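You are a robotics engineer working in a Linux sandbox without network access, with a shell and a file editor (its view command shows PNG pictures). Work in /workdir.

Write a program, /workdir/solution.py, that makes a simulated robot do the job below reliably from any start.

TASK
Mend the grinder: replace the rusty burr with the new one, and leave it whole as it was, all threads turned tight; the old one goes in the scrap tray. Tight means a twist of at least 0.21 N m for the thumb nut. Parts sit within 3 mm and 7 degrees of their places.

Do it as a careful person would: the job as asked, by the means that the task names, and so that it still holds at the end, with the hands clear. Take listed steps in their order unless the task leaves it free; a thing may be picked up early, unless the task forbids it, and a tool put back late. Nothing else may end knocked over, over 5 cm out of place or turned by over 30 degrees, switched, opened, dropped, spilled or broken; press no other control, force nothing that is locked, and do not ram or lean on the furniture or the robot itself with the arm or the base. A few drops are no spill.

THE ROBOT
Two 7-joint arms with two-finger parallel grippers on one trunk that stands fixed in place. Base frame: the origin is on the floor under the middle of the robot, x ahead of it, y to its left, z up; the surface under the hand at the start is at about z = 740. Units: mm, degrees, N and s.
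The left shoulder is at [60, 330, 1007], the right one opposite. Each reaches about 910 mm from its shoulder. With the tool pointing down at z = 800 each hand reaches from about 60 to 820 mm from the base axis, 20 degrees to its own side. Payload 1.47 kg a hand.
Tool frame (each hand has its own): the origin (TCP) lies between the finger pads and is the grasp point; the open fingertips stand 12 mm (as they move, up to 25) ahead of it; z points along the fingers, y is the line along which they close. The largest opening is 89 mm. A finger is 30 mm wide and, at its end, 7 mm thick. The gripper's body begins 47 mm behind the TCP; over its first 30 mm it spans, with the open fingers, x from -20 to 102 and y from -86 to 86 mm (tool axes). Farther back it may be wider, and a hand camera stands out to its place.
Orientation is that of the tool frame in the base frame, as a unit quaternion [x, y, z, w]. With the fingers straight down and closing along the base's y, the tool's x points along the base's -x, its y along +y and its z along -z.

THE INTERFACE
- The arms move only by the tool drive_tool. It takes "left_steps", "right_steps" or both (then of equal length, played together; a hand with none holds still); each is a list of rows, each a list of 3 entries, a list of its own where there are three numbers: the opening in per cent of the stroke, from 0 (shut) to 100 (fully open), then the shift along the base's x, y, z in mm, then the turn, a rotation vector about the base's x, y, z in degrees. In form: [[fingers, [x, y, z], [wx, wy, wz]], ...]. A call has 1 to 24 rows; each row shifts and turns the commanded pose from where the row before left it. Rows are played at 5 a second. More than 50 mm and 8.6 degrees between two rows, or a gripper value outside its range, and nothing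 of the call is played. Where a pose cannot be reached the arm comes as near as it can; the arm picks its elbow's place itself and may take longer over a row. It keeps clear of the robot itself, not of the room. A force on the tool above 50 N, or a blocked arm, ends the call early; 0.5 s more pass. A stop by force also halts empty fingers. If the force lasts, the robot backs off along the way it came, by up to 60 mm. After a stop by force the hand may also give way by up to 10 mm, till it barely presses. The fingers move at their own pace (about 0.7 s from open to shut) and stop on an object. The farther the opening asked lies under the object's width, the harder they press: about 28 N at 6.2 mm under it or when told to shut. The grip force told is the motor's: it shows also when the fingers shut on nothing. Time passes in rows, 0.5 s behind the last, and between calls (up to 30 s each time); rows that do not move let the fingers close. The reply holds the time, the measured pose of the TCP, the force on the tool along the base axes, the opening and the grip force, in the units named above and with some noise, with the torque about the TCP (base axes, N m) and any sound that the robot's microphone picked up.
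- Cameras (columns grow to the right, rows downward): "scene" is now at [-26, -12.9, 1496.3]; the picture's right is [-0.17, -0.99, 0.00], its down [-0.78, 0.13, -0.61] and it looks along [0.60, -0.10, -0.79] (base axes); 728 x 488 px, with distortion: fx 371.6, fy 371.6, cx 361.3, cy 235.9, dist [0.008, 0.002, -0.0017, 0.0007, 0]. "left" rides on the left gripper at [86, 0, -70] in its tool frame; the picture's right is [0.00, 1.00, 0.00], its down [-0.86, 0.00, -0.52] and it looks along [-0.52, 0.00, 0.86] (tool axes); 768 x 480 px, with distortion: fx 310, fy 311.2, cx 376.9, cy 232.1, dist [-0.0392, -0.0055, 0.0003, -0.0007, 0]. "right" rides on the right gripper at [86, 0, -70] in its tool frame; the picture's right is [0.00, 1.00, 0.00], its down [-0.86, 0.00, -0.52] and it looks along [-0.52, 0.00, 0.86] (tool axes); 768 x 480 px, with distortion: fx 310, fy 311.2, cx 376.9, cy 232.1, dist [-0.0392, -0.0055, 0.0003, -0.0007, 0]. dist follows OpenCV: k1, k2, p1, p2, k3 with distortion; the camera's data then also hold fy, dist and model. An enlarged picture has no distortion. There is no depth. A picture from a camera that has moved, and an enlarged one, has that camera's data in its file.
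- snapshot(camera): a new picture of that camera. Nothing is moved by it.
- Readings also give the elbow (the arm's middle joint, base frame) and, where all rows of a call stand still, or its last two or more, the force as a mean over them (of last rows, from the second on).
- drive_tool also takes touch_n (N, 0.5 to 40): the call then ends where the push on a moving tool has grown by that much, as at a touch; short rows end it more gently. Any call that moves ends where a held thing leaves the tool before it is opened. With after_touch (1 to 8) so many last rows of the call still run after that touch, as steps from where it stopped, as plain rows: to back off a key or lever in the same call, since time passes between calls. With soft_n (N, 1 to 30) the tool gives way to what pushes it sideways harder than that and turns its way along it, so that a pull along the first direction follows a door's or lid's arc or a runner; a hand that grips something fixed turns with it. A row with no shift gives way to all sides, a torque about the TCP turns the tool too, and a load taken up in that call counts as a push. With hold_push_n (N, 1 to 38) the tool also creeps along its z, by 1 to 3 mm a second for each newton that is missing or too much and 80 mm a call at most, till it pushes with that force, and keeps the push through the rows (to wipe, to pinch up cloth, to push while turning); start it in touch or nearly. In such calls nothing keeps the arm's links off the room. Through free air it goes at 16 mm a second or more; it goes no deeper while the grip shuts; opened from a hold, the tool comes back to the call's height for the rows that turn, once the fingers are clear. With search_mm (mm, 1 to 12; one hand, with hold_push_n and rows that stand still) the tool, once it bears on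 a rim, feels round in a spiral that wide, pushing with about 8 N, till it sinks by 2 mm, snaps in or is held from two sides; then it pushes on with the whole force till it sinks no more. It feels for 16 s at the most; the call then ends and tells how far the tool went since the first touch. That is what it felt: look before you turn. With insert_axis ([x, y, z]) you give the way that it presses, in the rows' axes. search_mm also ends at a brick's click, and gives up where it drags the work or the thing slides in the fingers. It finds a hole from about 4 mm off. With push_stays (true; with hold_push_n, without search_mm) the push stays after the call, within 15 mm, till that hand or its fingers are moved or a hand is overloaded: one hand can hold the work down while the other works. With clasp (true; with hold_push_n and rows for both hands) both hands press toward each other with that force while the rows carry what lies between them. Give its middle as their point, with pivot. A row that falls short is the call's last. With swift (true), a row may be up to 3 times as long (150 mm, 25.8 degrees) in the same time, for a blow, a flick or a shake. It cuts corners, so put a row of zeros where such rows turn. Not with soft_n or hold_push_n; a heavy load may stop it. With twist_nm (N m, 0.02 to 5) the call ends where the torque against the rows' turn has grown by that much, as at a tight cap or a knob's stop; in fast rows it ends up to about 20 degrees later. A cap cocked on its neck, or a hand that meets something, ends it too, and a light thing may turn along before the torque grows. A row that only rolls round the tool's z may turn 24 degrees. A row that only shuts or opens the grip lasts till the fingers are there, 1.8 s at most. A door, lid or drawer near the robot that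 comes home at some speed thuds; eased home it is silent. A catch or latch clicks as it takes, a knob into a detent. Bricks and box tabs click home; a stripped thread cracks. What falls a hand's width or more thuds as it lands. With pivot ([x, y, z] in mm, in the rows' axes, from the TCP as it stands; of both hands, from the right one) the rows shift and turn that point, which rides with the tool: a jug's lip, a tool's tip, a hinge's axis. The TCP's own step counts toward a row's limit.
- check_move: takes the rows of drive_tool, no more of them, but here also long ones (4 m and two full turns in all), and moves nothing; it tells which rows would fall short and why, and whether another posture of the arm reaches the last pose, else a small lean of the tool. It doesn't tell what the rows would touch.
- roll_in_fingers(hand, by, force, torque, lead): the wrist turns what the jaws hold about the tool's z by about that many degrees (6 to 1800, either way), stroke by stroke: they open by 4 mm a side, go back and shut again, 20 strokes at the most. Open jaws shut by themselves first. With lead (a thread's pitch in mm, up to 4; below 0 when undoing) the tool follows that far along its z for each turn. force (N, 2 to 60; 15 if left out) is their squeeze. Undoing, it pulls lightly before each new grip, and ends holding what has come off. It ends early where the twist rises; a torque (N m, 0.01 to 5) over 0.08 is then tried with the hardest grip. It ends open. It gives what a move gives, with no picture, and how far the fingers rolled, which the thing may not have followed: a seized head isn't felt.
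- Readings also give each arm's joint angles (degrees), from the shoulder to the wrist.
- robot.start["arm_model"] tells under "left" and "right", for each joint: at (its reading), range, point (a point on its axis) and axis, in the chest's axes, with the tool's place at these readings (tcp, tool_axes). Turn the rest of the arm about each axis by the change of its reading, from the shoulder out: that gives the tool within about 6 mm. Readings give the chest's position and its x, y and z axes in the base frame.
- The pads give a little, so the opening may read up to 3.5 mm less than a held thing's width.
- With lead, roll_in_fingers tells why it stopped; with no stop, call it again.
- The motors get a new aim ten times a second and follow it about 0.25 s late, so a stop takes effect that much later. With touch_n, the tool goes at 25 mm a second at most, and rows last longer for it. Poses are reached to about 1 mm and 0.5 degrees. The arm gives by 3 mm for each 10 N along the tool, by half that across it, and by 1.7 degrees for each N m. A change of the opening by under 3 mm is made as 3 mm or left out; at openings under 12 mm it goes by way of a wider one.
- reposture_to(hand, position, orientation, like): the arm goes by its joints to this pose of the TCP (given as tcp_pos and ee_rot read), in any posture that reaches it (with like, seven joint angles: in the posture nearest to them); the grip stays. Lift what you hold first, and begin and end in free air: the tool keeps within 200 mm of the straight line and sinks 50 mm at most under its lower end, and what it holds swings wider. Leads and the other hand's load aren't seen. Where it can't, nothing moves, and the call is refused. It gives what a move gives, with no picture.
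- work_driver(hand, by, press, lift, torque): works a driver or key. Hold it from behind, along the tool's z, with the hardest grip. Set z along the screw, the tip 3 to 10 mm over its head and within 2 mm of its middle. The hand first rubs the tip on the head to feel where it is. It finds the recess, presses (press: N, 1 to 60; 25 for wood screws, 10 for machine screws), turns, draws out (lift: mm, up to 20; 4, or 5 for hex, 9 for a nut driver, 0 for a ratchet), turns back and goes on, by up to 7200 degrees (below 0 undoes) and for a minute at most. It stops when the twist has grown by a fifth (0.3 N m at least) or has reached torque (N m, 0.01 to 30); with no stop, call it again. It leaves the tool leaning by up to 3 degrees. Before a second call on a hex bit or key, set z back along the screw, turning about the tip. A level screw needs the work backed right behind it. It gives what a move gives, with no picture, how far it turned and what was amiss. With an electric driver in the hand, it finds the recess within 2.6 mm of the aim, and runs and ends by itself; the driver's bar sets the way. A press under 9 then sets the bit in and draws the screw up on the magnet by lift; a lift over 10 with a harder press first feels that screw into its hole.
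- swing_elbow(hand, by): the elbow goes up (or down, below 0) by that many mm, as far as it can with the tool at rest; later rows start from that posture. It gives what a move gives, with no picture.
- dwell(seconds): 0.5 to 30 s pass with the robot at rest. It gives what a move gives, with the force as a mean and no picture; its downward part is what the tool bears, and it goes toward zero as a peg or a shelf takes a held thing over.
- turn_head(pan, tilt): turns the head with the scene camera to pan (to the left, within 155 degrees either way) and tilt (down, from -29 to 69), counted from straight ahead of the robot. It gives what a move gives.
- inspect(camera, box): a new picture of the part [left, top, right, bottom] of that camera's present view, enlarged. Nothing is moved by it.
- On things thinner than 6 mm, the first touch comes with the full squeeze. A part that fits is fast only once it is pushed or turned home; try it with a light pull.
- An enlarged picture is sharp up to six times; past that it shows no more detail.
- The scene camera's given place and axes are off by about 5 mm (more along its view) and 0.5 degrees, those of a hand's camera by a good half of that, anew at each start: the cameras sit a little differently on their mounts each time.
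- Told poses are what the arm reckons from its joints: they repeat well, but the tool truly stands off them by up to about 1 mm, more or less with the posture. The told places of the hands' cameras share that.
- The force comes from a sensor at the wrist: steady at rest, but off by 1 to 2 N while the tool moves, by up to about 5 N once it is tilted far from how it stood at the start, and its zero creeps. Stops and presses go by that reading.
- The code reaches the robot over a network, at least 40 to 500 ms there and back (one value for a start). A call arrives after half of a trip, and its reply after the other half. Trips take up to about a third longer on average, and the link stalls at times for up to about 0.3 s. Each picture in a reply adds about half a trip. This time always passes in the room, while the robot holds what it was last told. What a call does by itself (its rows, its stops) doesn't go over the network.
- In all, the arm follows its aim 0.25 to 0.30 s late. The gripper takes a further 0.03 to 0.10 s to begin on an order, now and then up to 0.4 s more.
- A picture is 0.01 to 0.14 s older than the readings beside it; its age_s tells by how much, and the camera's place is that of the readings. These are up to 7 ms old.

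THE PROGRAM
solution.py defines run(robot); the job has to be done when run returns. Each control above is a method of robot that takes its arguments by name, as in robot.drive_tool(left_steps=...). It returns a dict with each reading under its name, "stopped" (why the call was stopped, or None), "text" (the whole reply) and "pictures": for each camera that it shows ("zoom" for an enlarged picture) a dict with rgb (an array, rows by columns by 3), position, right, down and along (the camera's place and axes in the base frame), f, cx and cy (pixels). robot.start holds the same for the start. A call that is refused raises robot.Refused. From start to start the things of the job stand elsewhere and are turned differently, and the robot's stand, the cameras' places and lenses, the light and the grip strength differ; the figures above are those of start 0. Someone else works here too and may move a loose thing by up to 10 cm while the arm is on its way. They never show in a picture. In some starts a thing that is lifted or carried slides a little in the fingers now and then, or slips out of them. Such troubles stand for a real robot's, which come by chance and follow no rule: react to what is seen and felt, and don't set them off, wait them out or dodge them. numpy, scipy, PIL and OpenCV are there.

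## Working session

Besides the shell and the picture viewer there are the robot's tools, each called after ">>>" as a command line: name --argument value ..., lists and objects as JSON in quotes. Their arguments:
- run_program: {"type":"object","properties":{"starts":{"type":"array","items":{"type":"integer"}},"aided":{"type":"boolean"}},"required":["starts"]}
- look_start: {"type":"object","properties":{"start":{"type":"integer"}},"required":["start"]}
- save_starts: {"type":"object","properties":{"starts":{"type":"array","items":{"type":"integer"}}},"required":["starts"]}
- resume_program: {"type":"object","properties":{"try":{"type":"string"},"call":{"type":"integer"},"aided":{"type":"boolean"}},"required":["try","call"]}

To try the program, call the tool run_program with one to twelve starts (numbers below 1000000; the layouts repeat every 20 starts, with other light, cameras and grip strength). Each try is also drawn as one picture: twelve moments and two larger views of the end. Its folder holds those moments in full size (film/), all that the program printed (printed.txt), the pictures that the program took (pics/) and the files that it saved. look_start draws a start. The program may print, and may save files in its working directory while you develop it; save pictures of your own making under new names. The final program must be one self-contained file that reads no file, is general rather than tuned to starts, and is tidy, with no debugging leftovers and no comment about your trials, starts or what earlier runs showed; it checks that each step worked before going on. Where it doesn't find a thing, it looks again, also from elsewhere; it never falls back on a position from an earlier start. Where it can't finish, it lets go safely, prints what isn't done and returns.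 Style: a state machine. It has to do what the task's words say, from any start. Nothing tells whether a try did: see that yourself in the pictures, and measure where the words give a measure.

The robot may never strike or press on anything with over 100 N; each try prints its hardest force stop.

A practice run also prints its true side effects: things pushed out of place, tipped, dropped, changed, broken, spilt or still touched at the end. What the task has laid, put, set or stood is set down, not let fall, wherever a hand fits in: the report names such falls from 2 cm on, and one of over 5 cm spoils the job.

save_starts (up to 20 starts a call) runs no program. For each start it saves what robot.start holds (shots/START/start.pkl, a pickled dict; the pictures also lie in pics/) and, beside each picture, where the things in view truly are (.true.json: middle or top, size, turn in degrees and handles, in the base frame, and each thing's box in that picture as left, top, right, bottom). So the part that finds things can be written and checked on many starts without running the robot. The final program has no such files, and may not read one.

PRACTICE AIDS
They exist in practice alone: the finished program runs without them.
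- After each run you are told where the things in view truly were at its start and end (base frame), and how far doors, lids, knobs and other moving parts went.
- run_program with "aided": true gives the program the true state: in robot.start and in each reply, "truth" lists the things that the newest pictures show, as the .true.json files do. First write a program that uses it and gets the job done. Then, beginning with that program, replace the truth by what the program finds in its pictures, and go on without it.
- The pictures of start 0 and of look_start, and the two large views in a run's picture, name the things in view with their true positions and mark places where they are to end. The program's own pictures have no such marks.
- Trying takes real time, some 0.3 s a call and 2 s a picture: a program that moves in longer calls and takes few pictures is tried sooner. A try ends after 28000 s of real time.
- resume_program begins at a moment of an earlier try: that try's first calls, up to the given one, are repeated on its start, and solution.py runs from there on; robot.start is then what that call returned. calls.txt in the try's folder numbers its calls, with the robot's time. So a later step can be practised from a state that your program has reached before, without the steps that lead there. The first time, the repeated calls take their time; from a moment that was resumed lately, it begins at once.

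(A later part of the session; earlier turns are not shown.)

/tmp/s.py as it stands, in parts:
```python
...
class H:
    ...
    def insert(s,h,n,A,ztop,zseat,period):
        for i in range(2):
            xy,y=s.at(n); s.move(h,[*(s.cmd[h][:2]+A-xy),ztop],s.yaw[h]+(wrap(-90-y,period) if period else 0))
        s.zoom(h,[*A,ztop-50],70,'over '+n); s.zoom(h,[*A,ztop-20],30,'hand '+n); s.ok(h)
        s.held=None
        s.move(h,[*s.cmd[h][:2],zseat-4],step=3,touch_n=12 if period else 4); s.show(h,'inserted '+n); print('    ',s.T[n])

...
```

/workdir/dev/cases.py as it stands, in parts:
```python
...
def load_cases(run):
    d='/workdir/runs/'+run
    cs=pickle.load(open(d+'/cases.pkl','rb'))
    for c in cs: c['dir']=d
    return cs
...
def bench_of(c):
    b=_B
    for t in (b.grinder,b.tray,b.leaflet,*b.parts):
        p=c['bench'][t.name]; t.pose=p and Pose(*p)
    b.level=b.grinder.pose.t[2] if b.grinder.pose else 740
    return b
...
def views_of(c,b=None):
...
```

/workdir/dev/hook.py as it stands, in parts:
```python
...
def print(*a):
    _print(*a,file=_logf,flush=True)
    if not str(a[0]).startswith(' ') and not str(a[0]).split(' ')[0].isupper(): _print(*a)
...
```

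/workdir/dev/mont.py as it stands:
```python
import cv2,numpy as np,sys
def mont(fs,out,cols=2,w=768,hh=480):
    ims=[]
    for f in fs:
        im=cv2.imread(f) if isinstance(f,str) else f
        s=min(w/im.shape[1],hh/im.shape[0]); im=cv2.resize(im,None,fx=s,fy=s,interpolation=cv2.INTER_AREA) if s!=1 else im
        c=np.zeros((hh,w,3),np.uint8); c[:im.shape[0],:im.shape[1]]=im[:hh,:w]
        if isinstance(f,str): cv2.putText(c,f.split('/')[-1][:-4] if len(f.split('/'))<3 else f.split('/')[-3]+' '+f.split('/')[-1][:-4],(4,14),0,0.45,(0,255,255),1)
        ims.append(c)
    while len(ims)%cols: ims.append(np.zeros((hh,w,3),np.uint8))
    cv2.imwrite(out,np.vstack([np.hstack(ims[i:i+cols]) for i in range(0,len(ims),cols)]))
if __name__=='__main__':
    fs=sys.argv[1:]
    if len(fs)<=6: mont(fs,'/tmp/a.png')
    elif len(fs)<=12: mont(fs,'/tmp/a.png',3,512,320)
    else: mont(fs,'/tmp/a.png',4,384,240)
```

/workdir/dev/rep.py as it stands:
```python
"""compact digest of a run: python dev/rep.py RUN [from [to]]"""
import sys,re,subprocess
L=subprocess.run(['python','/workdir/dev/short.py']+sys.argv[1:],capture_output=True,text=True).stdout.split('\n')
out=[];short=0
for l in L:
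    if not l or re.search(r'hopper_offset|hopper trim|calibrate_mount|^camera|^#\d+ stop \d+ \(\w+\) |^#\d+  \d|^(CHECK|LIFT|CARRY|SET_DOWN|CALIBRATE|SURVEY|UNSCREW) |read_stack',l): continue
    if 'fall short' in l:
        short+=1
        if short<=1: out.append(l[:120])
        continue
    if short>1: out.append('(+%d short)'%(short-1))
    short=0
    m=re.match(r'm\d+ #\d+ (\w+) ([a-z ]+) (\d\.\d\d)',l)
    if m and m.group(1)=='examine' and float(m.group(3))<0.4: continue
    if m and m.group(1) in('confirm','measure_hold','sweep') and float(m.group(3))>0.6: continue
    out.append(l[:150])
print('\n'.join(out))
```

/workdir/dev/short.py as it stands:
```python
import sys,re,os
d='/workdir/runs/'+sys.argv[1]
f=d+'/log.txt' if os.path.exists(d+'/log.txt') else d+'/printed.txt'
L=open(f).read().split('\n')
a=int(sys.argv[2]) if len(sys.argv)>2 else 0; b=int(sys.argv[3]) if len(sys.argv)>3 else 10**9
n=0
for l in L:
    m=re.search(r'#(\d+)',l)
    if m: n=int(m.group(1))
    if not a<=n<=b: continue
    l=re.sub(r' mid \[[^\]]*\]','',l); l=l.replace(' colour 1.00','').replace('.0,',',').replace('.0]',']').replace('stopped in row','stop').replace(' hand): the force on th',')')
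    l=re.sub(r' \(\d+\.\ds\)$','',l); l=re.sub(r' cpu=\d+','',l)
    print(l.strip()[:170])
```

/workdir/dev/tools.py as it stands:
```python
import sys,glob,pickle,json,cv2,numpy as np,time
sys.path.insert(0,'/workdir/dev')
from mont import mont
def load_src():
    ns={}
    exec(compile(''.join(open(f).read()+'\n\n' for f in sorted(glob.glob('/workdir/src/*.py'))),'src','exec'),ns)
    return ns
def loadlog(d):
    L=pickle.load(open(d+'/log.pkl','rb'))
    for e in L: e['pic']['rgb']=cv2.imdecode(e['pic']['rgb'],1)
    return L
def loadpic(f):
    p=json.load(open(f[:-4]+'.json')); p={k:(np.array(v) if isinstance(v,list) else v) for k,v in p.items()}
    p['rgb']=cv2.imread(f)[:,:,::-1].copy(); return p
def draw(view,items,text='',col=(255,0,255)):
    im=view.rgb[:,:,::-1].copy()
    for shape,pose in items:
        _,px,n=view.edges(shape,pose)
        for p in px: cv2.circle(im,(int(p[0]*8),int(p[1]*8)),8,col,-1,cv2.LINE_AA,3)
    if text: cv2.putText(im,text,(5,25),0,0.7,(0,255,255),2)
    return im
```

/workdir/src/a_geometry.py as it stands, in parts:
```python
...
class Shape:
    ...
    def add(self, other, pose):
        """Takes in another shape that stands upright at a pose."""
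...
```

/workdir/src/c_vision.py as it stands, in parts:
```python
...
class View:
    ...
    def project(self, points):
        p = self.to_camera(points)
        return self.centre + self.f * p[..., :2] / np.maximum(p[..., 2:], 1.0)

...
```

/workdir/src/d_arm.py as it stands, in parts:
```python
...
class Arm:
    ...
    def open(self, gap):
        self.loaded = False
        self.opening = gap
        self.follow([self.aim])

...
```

```bash
cd /workdir && python dev/rep.py 026_start7 150 | cut -c1-160 | head -70; grep -n "" runs/026_start7/joints.txt | sed -n '135,175p' | cut -c1-150
```

```text
DROP new burr off [-7. 11.  0.]
The new burr slipped out of the fingers.
RECOVER #160 t=299 left new burr shaft
FIND #163 t=305 left new burr None
m040 #172 search_hopper new burr 0.13 [572.2 42.5 820.7 yaw -92.1 tilt 1.4] TRUE [565, 74, 868] yaw -35.0 tilt 89
m041 #172 tumbled new burr 0.17 [644.7 35.7 922.9 yaw -78.3 tilt 90.4] TRUE [565, 74, 868] yaw -35.0 tilt 89
m042 #172 tumbled new burr 0.19 [644.6 34.2 927.7 yaw -118.3 tilt 89.1] TRUE [565, 74, 868] yaw -35.0 tilt 89
strays #173 hand []  TRUE [565, 74, 868] yaw -35.0 tilt 89
strays #177 head [[183, 136], [180, 80], [180, 33]]  TRUE [565, 74, 868] yaw -35.0 tilt 89
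#180 stop 8 (right hand): the arm was bl 18 [296.4, -231.6, 1022.9] F [-0.2, 0.7, -0.4] T [-0.13, -0.02, 0.01] gap 60.0 J7 -103.2
Trouble: the right arm was held up: stop 8 (right hand): the arm was blocked (upper arm on something outside); the commanded pose is now the measured 
BACK_OFF #180 t=351 right new burr None
FIND #183 t=355 right new burr None
m046 #195 search_hopper new burr 0.12 [569.0 41.9 820.0 yaw -84.4 tilt 0.4] TRUE [565, 74, 868] yaw -35.0 tilt 89
m047 #195 tumbled new burr 0.18 [644.9 35.7 924.3 yaw -59.7 tilt 90.7] TRUE [565, 74, 868] yaw -35.0 tilt 89
m048 #195 tumbled new burr 0.18 [644.7 33.1 930.3 yaw 108.0 tilt 88.8] TRUE [565, 74, 868] yaw -35.0 tilt 89
strays #196 hand []  TRUE [565, 74, 868] yaw -35.0 tilt 89
strays #199 head [[183, 133], [180, 71], [183, 219]]  TRUE [565, 74, 868] yaw -35.0 tilt 89
#201 stop 7 (right hand): the arm was bl 18 [291.8, -261.7, 1036.3] F [0, 0.7, -0.4] T [-0.13, 0.02, 0.01] gap 60.0 J7 -106.8
Trouble: the right arm was held up: stop 7 (right hand): the arm was blocked (upper arm on something outside); the commanded pose is now the measured 
BACK_OFF #201 t=406 right new burr None
FIND #204 t=411 right new burr None
m052 #216 search_hopper new burr 0.13 [571.8 39.2 820.5 yaw -70.0 tilt 0.6] TRUE [565, 74, 868] yaw -35.0 tilt 89
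m053 #216 tumbled new burr 0.60 [572.5 47.6 868.1 yaw 139.5 tilt 89.5] TRUE [565, 74, 868] yaw -35.0 tilt 89
TAKE #216 t=429 right new burr shaft
plan left from [558. 107. 885.] spin 104 lean 45 to [402. 216. 802.] spin 60 lean 45 goal [410.0 230.0 740.6 yaw 59.6 tilt 0] cost 1.7
plan left from - to [402. 216. 801.] spin 59 lean 45 goal [410.0 230.0 740.6 yaw 59.6 tilt 0] cost 1.7
TAKE #236 t=476 left new burr shaft
plan left from [410. 230. 801.] spin 59 lean 0 to [571.  41. 881.] spin 90 lean 0 goal [570.7 41.0 820.6 yaw 89.6 tilt 0] cost 0.0
DROP new burr off [-3. 29.  0.]
The new burr slipped out of the fingers.
RECOVER #247 t=494 left new burr shaft
FIND #250 t=500 left new burr None
m063 #259 search_hopper new burr 0.13 [572.5 39.3 819.8 yaw -12.4 tilt 1.5] TRUE [571, 73, 872] yaw -95.0 tilt 38
m064 #259 tumbled new burr 0.17 [603.2 30.4 881.0 yaw 18.0 tilt 91.1] TRUE [571, 73, 872] yaw -95.0 tilt 38
m065 #259 tumbled new burr 0.18 [601.1 28.6 878.7 yaw 140.8 tilt 89.4] TRUE [571, 73, 872] yaw -95.0 tilt 38
strays #260 hand []  TRUE [571, 73, 872] yaw -95.0 tilt 38
strays #264 head [[183, 136], [180, 83], [180, 36]]  TRUE [571, 73, 872] yaw -95.0 tilt 38
#267 stop 7 (right hand): the arm was bl 18 [299, -238, 1027.1] F [0.1, 0.4, -0.4] T [-0.1, 0.03, 0] gap 60.0 J7 -103.4
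Trouble: the right arm was held up: stop 7 (right hand): the arm was blocked (upper arm on something outside); the commanded pose is now the measured 
BACK_OFF #267 t=545 right new burr None
FIND #270 t=550 right new burr None
m069 #282 search_hopper new burr 0.13 [572.1 39.7 819.8 yaw -25.7 tilt 0.5] TRUE [571, 73, 872] yaw -95.0 tilt 38
m070 #282 tumbled new burr 0.21 [644.6 35.7 926.3 yaw -77.8 tilt 91.8] TRUE [571, 73, 872] yaw -95.0 tilt 38
m071 #282 tumbled new burr 0.20 [644.4 35.8 926.6 yaw -77.6 tilt 91.6] TRUE [571, 73, 872] yaw -95.0 tilt 38
strays #283 hand []  TRUE [571, 73, 872] yaw -95.0 tilt 38
strays #286 head [[183, 133], [180, 74], [183, 219]]  TRUE [571, 73, 872] yaw -95.0 tilt 38
#288 stop 7 (right hand): the arm was bl 18 [300, -245.2, 1029.4] F [0.1, 0.7, -0.4] T [-0.13, 0.04, 0] gap 60.0 J7 -103.6
Trouble: the right arm was held up: stop 7 (right hand): the arm was blocked (upper arm on something outside); the commanded pose is now the measured 
BACK_OFF #288 t=605 right new burr None
FIND #291 t=609 right new burr None
m075 #303 search_hopper new burr 0.13 [571.8 39.4 874.7 yaw -44.9 tilt 0.9] TRUE [571, 73, 872] yaw -95.0 tilt 38
m076 #303 tumbled new burr 0.19 [644.6 35.7 925.8 yaw -74.6 tilt 91.5] TRUE [571, 73, 872] yaw -95.0 tilt 38
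m077 #303 tumbled new burr 0.18 [643.3 36.6 927.1 yaw -93.0 tilt 89.6] TRUE [571, 73, 872] yaw -95.0 tilt 38
strays #304 hand []  TRUE [571, 73, 872] yaw -95.0 tilt 38
strays #307 head [[183, 133], [180, 89], [180, 41]]  TRUE [571, 73, 872] yaw -95.0 tilt 38
#309 stop 7 (right hand): the arm was bl 18 [301.8, -248.3, 1031.9] F [0, 0.4, -0.5] T [-0.1, 0.01, 0.01] gap 60.0 J7 -104.6
Trouble: the right arm was held up: stop 7 (right hand): the arm was blocked (upper arm on something outside); the commanded pose is now the measured 
BACK_OFF #309 t=662 right new burr None
FIND #312 t=667 right new burr None
m081 #324 search_hopper new burr 0.13 [569.5 41.4 823.7 yaw -91.1 tilt 0.1] TRUE [571, 73, 872] yaw -95.0 tilt 38
m082 #324 tumbled new burr 0.17 [603.1 30.7 881.3 yaw -68.3 tilt 91.4] TRUE [571, 73, 872] yaw -95.0 tilt 38
m083 #324 tumbled new burr 0.19 [619.7 47.1 868.1 yaw 7.5 tilt 95.7] TRUE [571, 73, 872] yaw -95.0 tilt 38
strays #325 hand []  TRUE [571, 73, 872] yaw -95.0 tilt 38
strays #328 head [[183, 133], [180, 86], [180, 39]]  TRUE [571, 73, 872] yaw -95.0 tilt 38
#330 stop 7 (right hand): the arm was bl 18 [299.4, -242, 1027.7] F [0.1, 0.5, -0.4] T [-0.12, 0.03, 0.01] gap 60.0 J7 -103.2
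Trouble: the right arm was held up: stop 7 (right hand): the arm was blocked (upper arm on something outside); the commanded pose is now the measured 
GIVE_UP #330 t=718 right new burr None
Not done: the new burr on the shaft, the crank on the shaft, the thumb nut on and tight.
135:182 driv back_off right [ 330. -400. 1100.] spin -60 J [-2, -39, -8, 128, -5, 90, -128] el [-83, -333, 1268]
136:183 repo back_off right [ 330. -400. 1100.] spin -60 J [-3, -39, -7, 128, -5, 90, -129] el [-82, -329, 1268]
137:184 repo find right [ 330. -400. 1100.] spin -60 J [-1, -39, -8, 128, -5, 90, -128] el [-83, -334, 1268]
138:186 driv find left [ 571.   40. 1012.] spin 75 J [16, 23, 17, 80, -7, 78, -71] el [211, 270, 1256]
139:189 driv find left [ 570.   40. 1012.] spin 175 J [26, 22, 4, 80, -2, 77, 26] el [202, 256, 1258]
140:191 driv find left [ 330.  399. 1100.] spin 60 J [19, -42, -21, 128, -14, 92, -118] el [-85, 400, 1257]
141:192 repo find left [ 330.  400. 1100.] spin 60 J [-3, -39, -7, 128, -5, 90, -129] el [-83, 329, 1268]
142:194 driv find right [ 572.   42. 1012.] spin -75 J [24, 35, 20, 63, -11, 84, -64] el [243, -229, 1219]
143:197 driv find right [ 331. -400. 1100.] spin -60 J [-2, -38, -8, 128, -5, 90, -128] el [-81, -333, 1269]
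144:198 repo find right [ 330. -400. 1100.] spin -60 J [-2, -39, -8, 128, -5, 90, -128] el [-82, -333, 1269]
145:201 driv find right [ 292. -262. 1036.] spin -64 J [4, -48, 8, 144, 6, 85, -107] el [-125, -335, 1240]
146:202 driv back_off right [ 292. -262. 1138.] spin -64 J [4, -43, 7, 124, 4, 99, -107] el [-104, -333, 1256]
147:203 driv back_off right [ 330. -401. 1101.] spin -60 J [1, -39, -10, 128, -6, 91, -127] el [-83, -341, 1268]
148:204 repo back_off right [ 329. -400. 1100.] spin -60 J [-3, -39, -8, 128, -5, 90, -129] el [-83, -330, 1268]
149:205 repo find right [ 329. -400. 1100.] spin -60 J [-2, -39, -8, 128, -5, 90, -128] el [-83, -334, 1268]
150:207 driv find left [ 571.   41. 1012.] spin 75 J [15, 23, 19, 80, -8, 78, -71] el [211, 271, 1257]
151:210 driv find left [ 570.   41. 1012.] spin 175 J [25, 22, 6, 80, -2, 77, 26] el [202, 257, 1258]
152:212 driv find left [ 330.  400. 1100.] spin 60 J [18, -42, -20, 128, -14, 92, -118] el [-85, 397, 1258]
153:213 repo find left [ 330.  400. 1100.] spin 60 J [-3, -39, -8, 128, -5, 90, -129] el [-82, 330, 1269]
154:215 driv find right [ 572.   40. 1012.] spin -75 J [24, 35, 20, 62, -11, 84, -63] el [244, -229, 1218]
155:217 driv take right [ 332. -400. 1100.] spin -60 J [-2, -38, -8, 128, -5, 90, -128] el [-81, -333, 1269]
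156:218 repo take right [ 330. -400. 1100.] spin -60 J [-2, -39, -8, 128, -5, 90, -128] el [-83, -333, 1268]
157:221 driv take left [558. 107. 934.] spin 104 J [12, 8, 1, 123, 61, 46, -107] el [149, 311, 1290]
158:223 driv take left [557. 107. 884.] spin 104 J [11, 13, 2, 124, 68, 42, -115] el [174, 305, 1281]
159:225 driv take left [557. 107. 884.] spin 104 J [11, 13, 2, 124, 68, 42, -115] el [174, 305, 1281]
160:226 driv lift left [557. 107. 914.] spin 104 J [11, 9, 2, 124, 64, 44, -111] el [158, 309, 1287]
161:229 driv carry left [557. 107. 957.] spin 104 J [11, 5, 1, 122, 59, 48, -104] el [137, 314, 1294]
162:230 driv carry left [402. 216. 832.] spin 59 J [22, 2, 20, 146, -56, 58, -38] el [110, 291, 1298]
163:231 driv set_down left [402. 216. 809.] spin 59 J [22, 6, 19, 145, -59, 57, -34] el [131, 284, 1292]
164:232 driv set_down left [402. 216. 801.] spin 59 J [22, 8, 19, 145, -60, 57, -32] el [137, 281, 1290]
165:233 driv set_down left [402. 216. 801.] spin 59 J [22, 8, 19, 145, -60, 57, -32] el [137, 281, 1290]
166:234 driv set_down left [402. 216. 801.] spin 59 J [22, 8, 19, 145, -60, 57, -32] el [137, 281, 1290]
167:235 driv set_down left [401. 216. 851.] spin 59 J [22, -1, 20, 146, -53, 60, -42] el [92, 298, 1301]
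168:239 driv take left [409. 230. 851.] spin 59 J [20, -10, -3, 148, -1, 41, -103] el [63, 332, 1305]
169:241 driv take left [408. 229. 800.] spin 60 J [20, -2, -3, 151, -1, 31, -104] el [102, 318, 1301]
170:243 driv take left [409. 230. 801.] spin 60 J [20, -2, -3, 151, -1, 31, -104] el [103, 318, 1301]
171:244 driv take left [409. 230. 800.] spin 59 J [19, -2, -4, 151, 0, 31, -104] el [103, 318, 1301]
172:245 driv lift left [409. 230. 830.] spin 59 J [19, -7, -3, 150, -1, 37, -104] el [78, 327, 1304]
173:246 driv lift left [566.  69. 983.] spin 90 J [26, 19, 1, 90, -1, 71, -62] el [188, 265, 1268]
174:247 driv lift left [ 566.   70. 1008.] spin 90 J [26, 18, 2, 87, -1, 75, -62] el [186, 266, 1269]
175:248 driv recover left [ 566.   70. 1008.] spin 90 J [26, 18, 2, 87, -1, 75, -62] el [186, 266, 1269]
```

View /workdir/runs/026_start7/film.png

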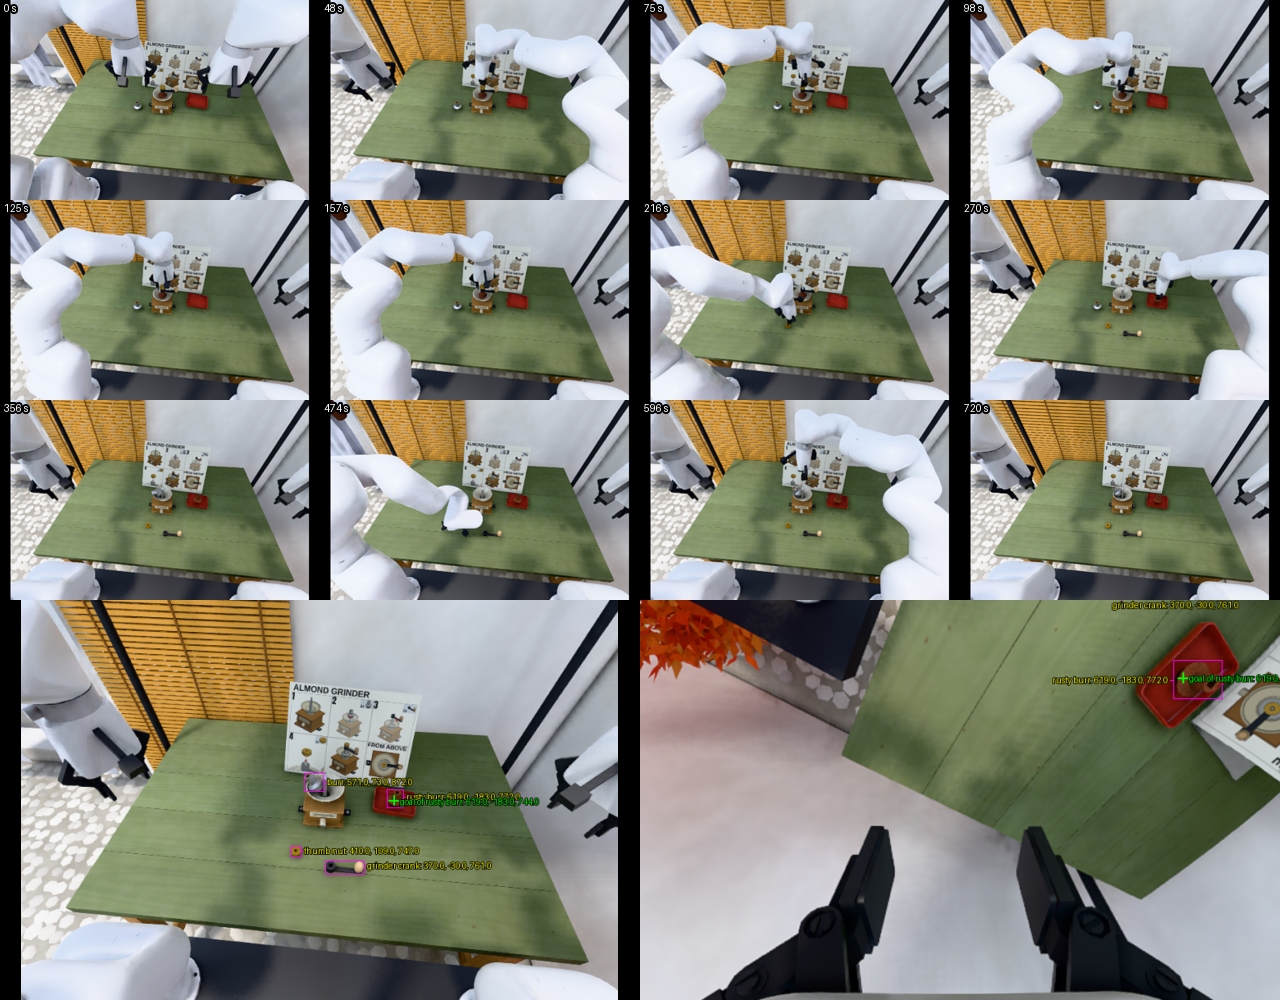

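```bash
cd /workdir && python - <<'E'
import glob,re,numpy as np
for h in('left','right'):
    rows=[]
    for f in glob.glob('runs/02[1-6]*/joints.txt'):
        for l in open(f):
            if ' %s '%h in l:
                el=eval(l.split('el ')[-1]); rows.append((el[0],f.split('/')[1],l.strip()))
    rows.sort()
    seen=set()
    for r in rows:
        if r[1] not in seen and len(seen)<7: seen.add(r[1]); print(r[1],r[2])
E
cat > solution.py <<'E'
def run(robot):
    for pan in (-150,150):
        robot.turn_head(pan=pan,tilt=35)
        robot.snapshot(camera='scene')
E
```

```text
026_start2 176 driv find left [185.  32. 860.] spin 75 J [9, -35, 59, 153, 38, 54, -67] el [-92, 308, 1262]
022_start1 27 driv find left [ 328.  400. 1099.] spin 60 J [17, -42, -20, 128, -13, 92, -118] el [-89, 393, 1257]
024_start37 27 driv find left [ 329.  400. 1099.] spin 60 J [17, -42, -20, 128, -13, 92, -118] el [-88, 394, 1257]
026_start1 27 driv find left [ 330.  400. 1100.] spin 60 J [17, -42, -20, 128, -13, 92, -118] el [-88, 393, 1257]
026_start5 142 driv find left [ 328.  401. 1100.] spin 60 J [18, -42, -21, 128, -14, 92, -118] el [-88, 399, 1256]
026_start8 278 driv take left [ 330.  400. 1100.] spin 60 J [14, -41, -18, 128, -12, 91, -120] el [-88, 383, 1260]
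022_start4 140 driv recover left [ 330.  400. 1100.] spin 60 J [16, -42, -19, 128, -13, 92, -119] el [-87, 390, 1259]
026_start7 201 driv find right [ 292. -262. 1036.] spin -64 J [4, -48, 8, 144, 6, 85, -107] el [-125, -335, 1240]
026_start2 229 driv find right [ 296. -260. 1021.] spin -66 J [2, -47, 10, 145, 8, 82, -107] el [-120, -325, 1244]
026_start0 191 driv take right [ 330. -399. 1099.] spin -60 J [9, -41, -15, 129, -10, 91, -123] el [-89, -368, 1262]
022_start1 18 driv calibrate right [ 330. -399. 1100.] spin -60 J [14, -41, -18, 128, -12, 92, -120] el [-88, -383, 1260]
022_start4 18 driv calibrate right [ 329. -401. 1100.] spin -60 J [14, -41, -18, 128, -11, 91, -121] el [-88, -382, 1260]
023_start12 18 driv calibrate right [ 329. -401. 1099.] spin -60 J [14, -41, -18, 128, -12, 92, -120] el [-88, -383, 1260]
023_start13 26 driv find right [ 330. -402. 1100.] spin -60 J [16, -42, -19, 128, -12, 92, -119] el [-88, -389, 1259]
```

>>> run_program --starts '[7,2,0]' --aided true

```text
start 7: the program ran to its end; ended at 8 s after 4 calls; force stops 0; side effects: none; picture: runs/027_start7/film.png
truly, at the start (base frame, mm): burr middle [535.0, 191.0, 768.0], turned -89.0 degrees; grinder crank middle [570.0, 2.0, 897.0], turned -90.0 degrees; thumb nut middle [570.0, 40.0, 903.0], turned -90.0 degrees; rusty burr middle [570.0, 40.0, 848.0], turned -90.0 degrees; scrap top [619.0, -183.0, 744.0], turned -97.0 degrees
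truly, at the end (base frame, mm): burr middle [535.0, 191.0, 768.0], turned -89.0 degrees; grinder crank middle [570.0, 2.0, 897.0], turned -90.0 degrees; thumb nut middle [570.0, 40.0, 903.0], turned -90.0 degrees; rusty burr middle [570.0, 40.0, 848.0], turned -90.0 degrees; scrap top [619.0, -183.0, 744.0], turned -97.0 degrees

start 2: the program ran to its end; ended at 9 s after 4 calls; force stops 0; side effects: none; picture: runs/027_start2/film.png
truly, at the start (base frame, mm): burr middle [429.0, -16.0, 768.0], turned -110.0 degrees; grinder crank middle [570.0, 2.0, 897.0], turned -90.0 degrees; thumb nut middle [570.0, 40.0, 903.0], turned -90.0 degrees; rusty burr middle [570.0, 40.0, 848.0], turned -90.0 degrees; scrap top [621.0, -228.0, 744.0], turned -90.0 degrees
truly, at the end (base frame, mm): burr middle [429.0, -16.0, 768.0], turned -110.0 degrees; grinder crank middle [570.0, 2.0, 897.0], turned -90.0 degrees; thumb nut middle [570.0, 40.0, 903.0], turned -90.0 degrees; rusty burr middle [570.0, 40.0, 848.0], turned -90.0 degrees; scrap top [621.0, -228.0, 744.0], turned -90.0 degrees

start 0: the program ran to its end; ended at 9 s after 4 calls; force stops 0; side effects: none; picture: runs/027_start0/film.png
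truly, at the start (base frame, mm): burr middle [603.0, 192.0, 768.0], turned -52.0 degrees; grinder crank middle [570.0, 2.0, 897.0], turned -90.0 degrees; thumb nut middle [570.0, 40.0, 903.0], turned -90.0 degrees; rusty burr middle [570.0, 40.0, 848.0], turned -90.0 degrees; scrap top [465.0, -223.0, 744.0], turned -60.0 degrees; scrap tray middle [465.0, -223.0, 751.0], turned -60.0 degrees
truly, at the end (base frame, mm): burr middle [603.0, 192.0, 768.0], turned -52.0 degrees; grinder crank middle [570.0, 2.0, 897.0], turned -90.0 degrees; thumb nut middle [570.0, 40.0, 903.0], turned -90.0 degrees; rusty burr middle [570.0, 40.0, 848.0], turned -90.0 degrees; scrap top [465.0, -223.0, 744.0], turned -60.0 degrees; scrap tray middle [465.0, -223.0, 751.0], turned -60.0 degrees
```

```bash
cd /workdir && python dev/mont.py $(for s in 7 2 0; do ls runs/027_start$s/pics/*scene.png | tail -2; done) && ls runs/027_start7/pics
```

```text
000_left.json
000_left.png
000_right.json
000_right.png
000_scene.json
000_scene.png
002_scene.json
002_scene.png
004_scene.json
004_scene.png
```

View /tmp/a.png

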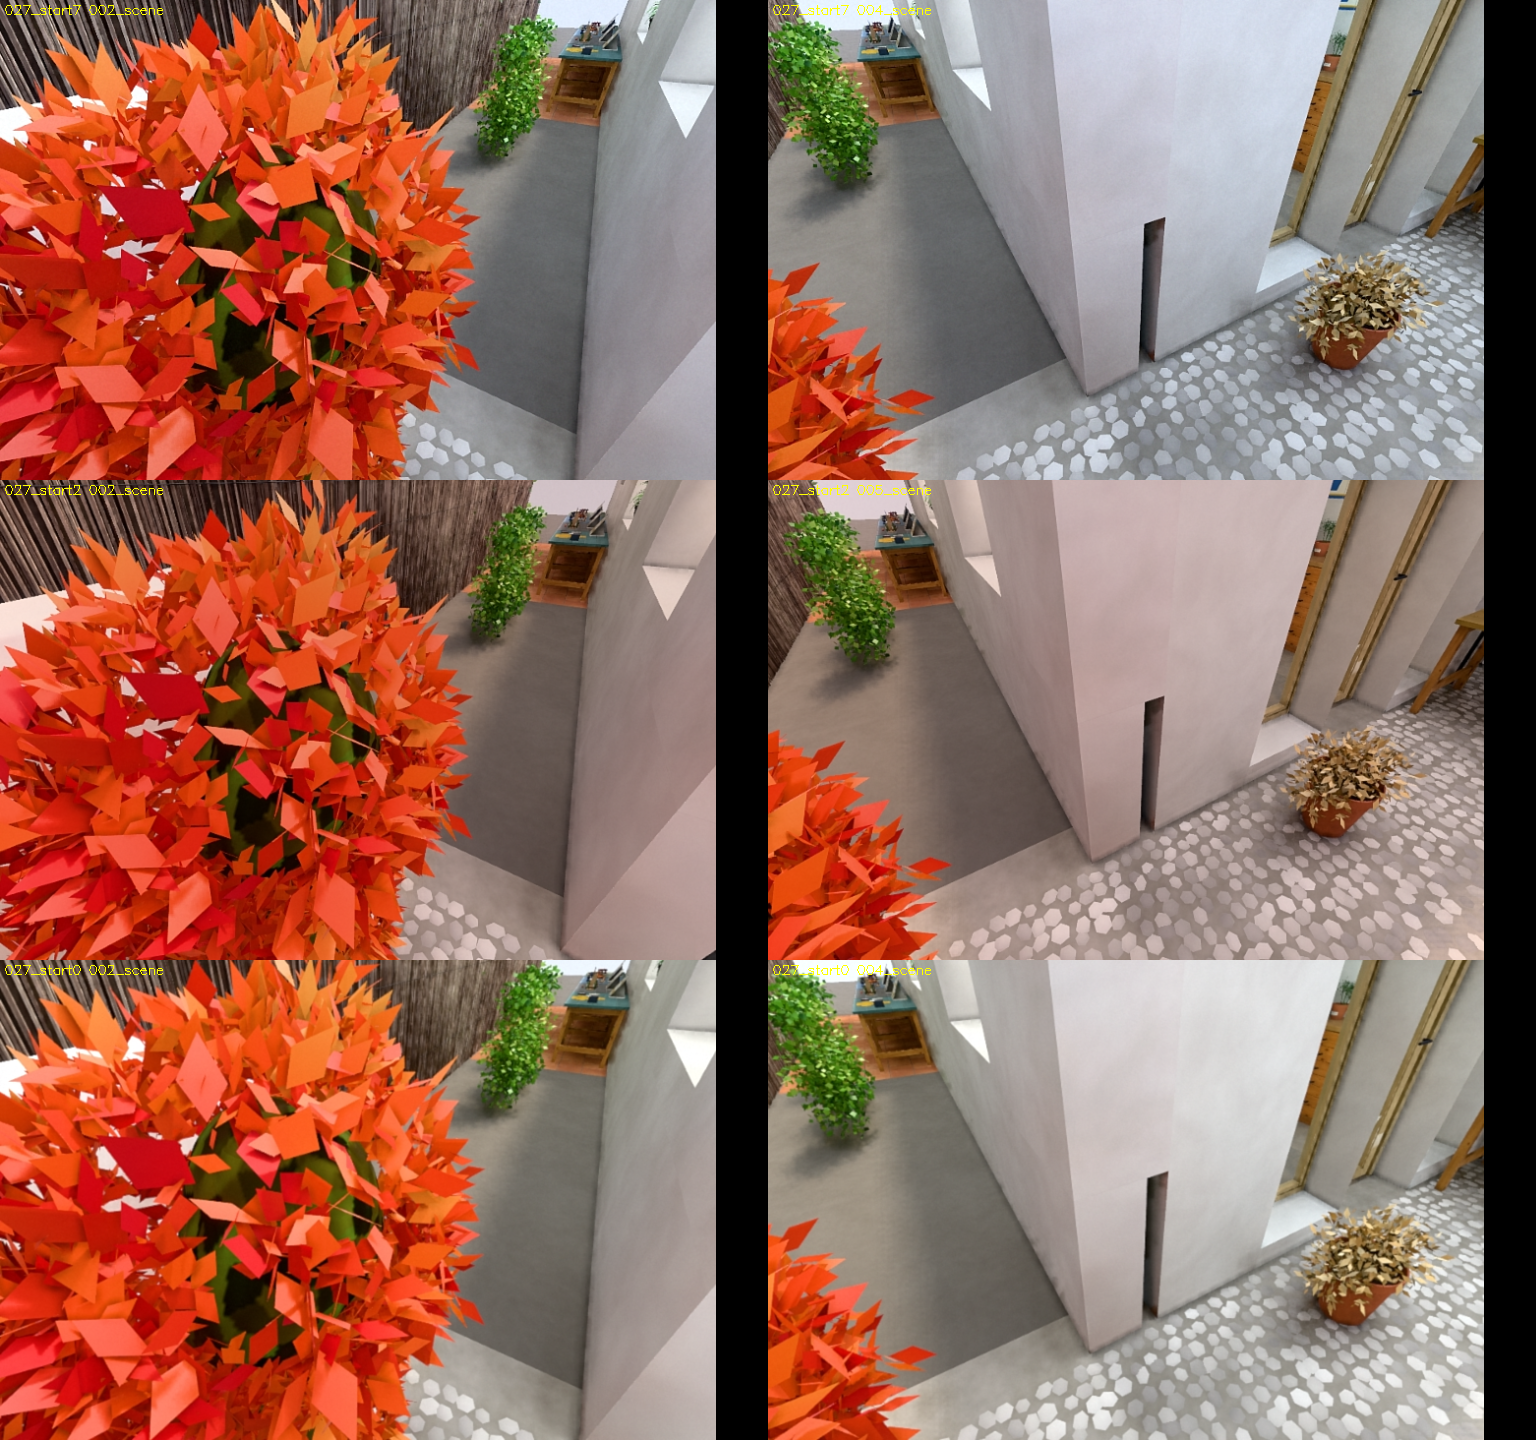

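```bash
cd /workdir && cat > /tmp/t9.py <<'E'
import sys; sys.path.insert(0,'/workdir/dev')
from cases import *
ims=[]
for run in ('026_start7','026_start2'):
    c=[c for c in load_cases(run) if c['who']=='strays' and not c['views'][0]['hand']][-1]
    b=bench_of(c); v=views_of(c,b)[0]
    im=v.rgb[:,:,::-1].copy()
    o=c['outline'][:,0]; px=v.project(np.c_[o,np.full(len(o),b.level)]).astype(np.int32)
    cv2.polylines(im,[px],True,(255,0,255),1); print(o.round().tolist())
    ims.append(im)
mont(ims,'/tmp/a.png')
E
python /tmp/t9.py
```

```text
[[1098.0, 162.0], [999.0, 636.0], [996.0, 645.0], [993.0, 648.0], [987.0, 651.0], [954.0, 654.0], [816.0, 666.0], [591.0, 669.0], [219.0, 669.0], [201.0, 666.0], [195.0, 663.0], [189.0, 657.0], [180.0, 630.0], [159.0, 168.0], [156.0, -129.0], [156.0, -261.0], [180.0, -528.0], [186.0, -573.0], [189.0, -582.0], [195.0, -585.0], [333.0, -585.0], [879.0, -582.0], [981.0, -579.0], [990.0, -576.0], [996.0, -573.0], [999.0, -564.0], [1098.0, 126.0]]
[[1068.0, 303.0], [1002.0, 618.0], [999.0, 630.0], [996.0, 639.0], [990.0, 642.0], [813.0, 654.0], [522.0, 654.0], [270.0, 651.0], [249.0, 648.0], [204.0, 633.0], [192.0, 627.0], [186.0, 609.0], [162.0, -156.0], [162.0, -273.0], [186.0, -534.0], [195.0, -576.0], [198.0, -585.0], [204.0, -588.0], [798.0, -594.0], [819.0, -594.0], [966.0, -588.0], [996.0, -585.0], [1002.0, -582.0], [1008.0, -564.0]]
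```

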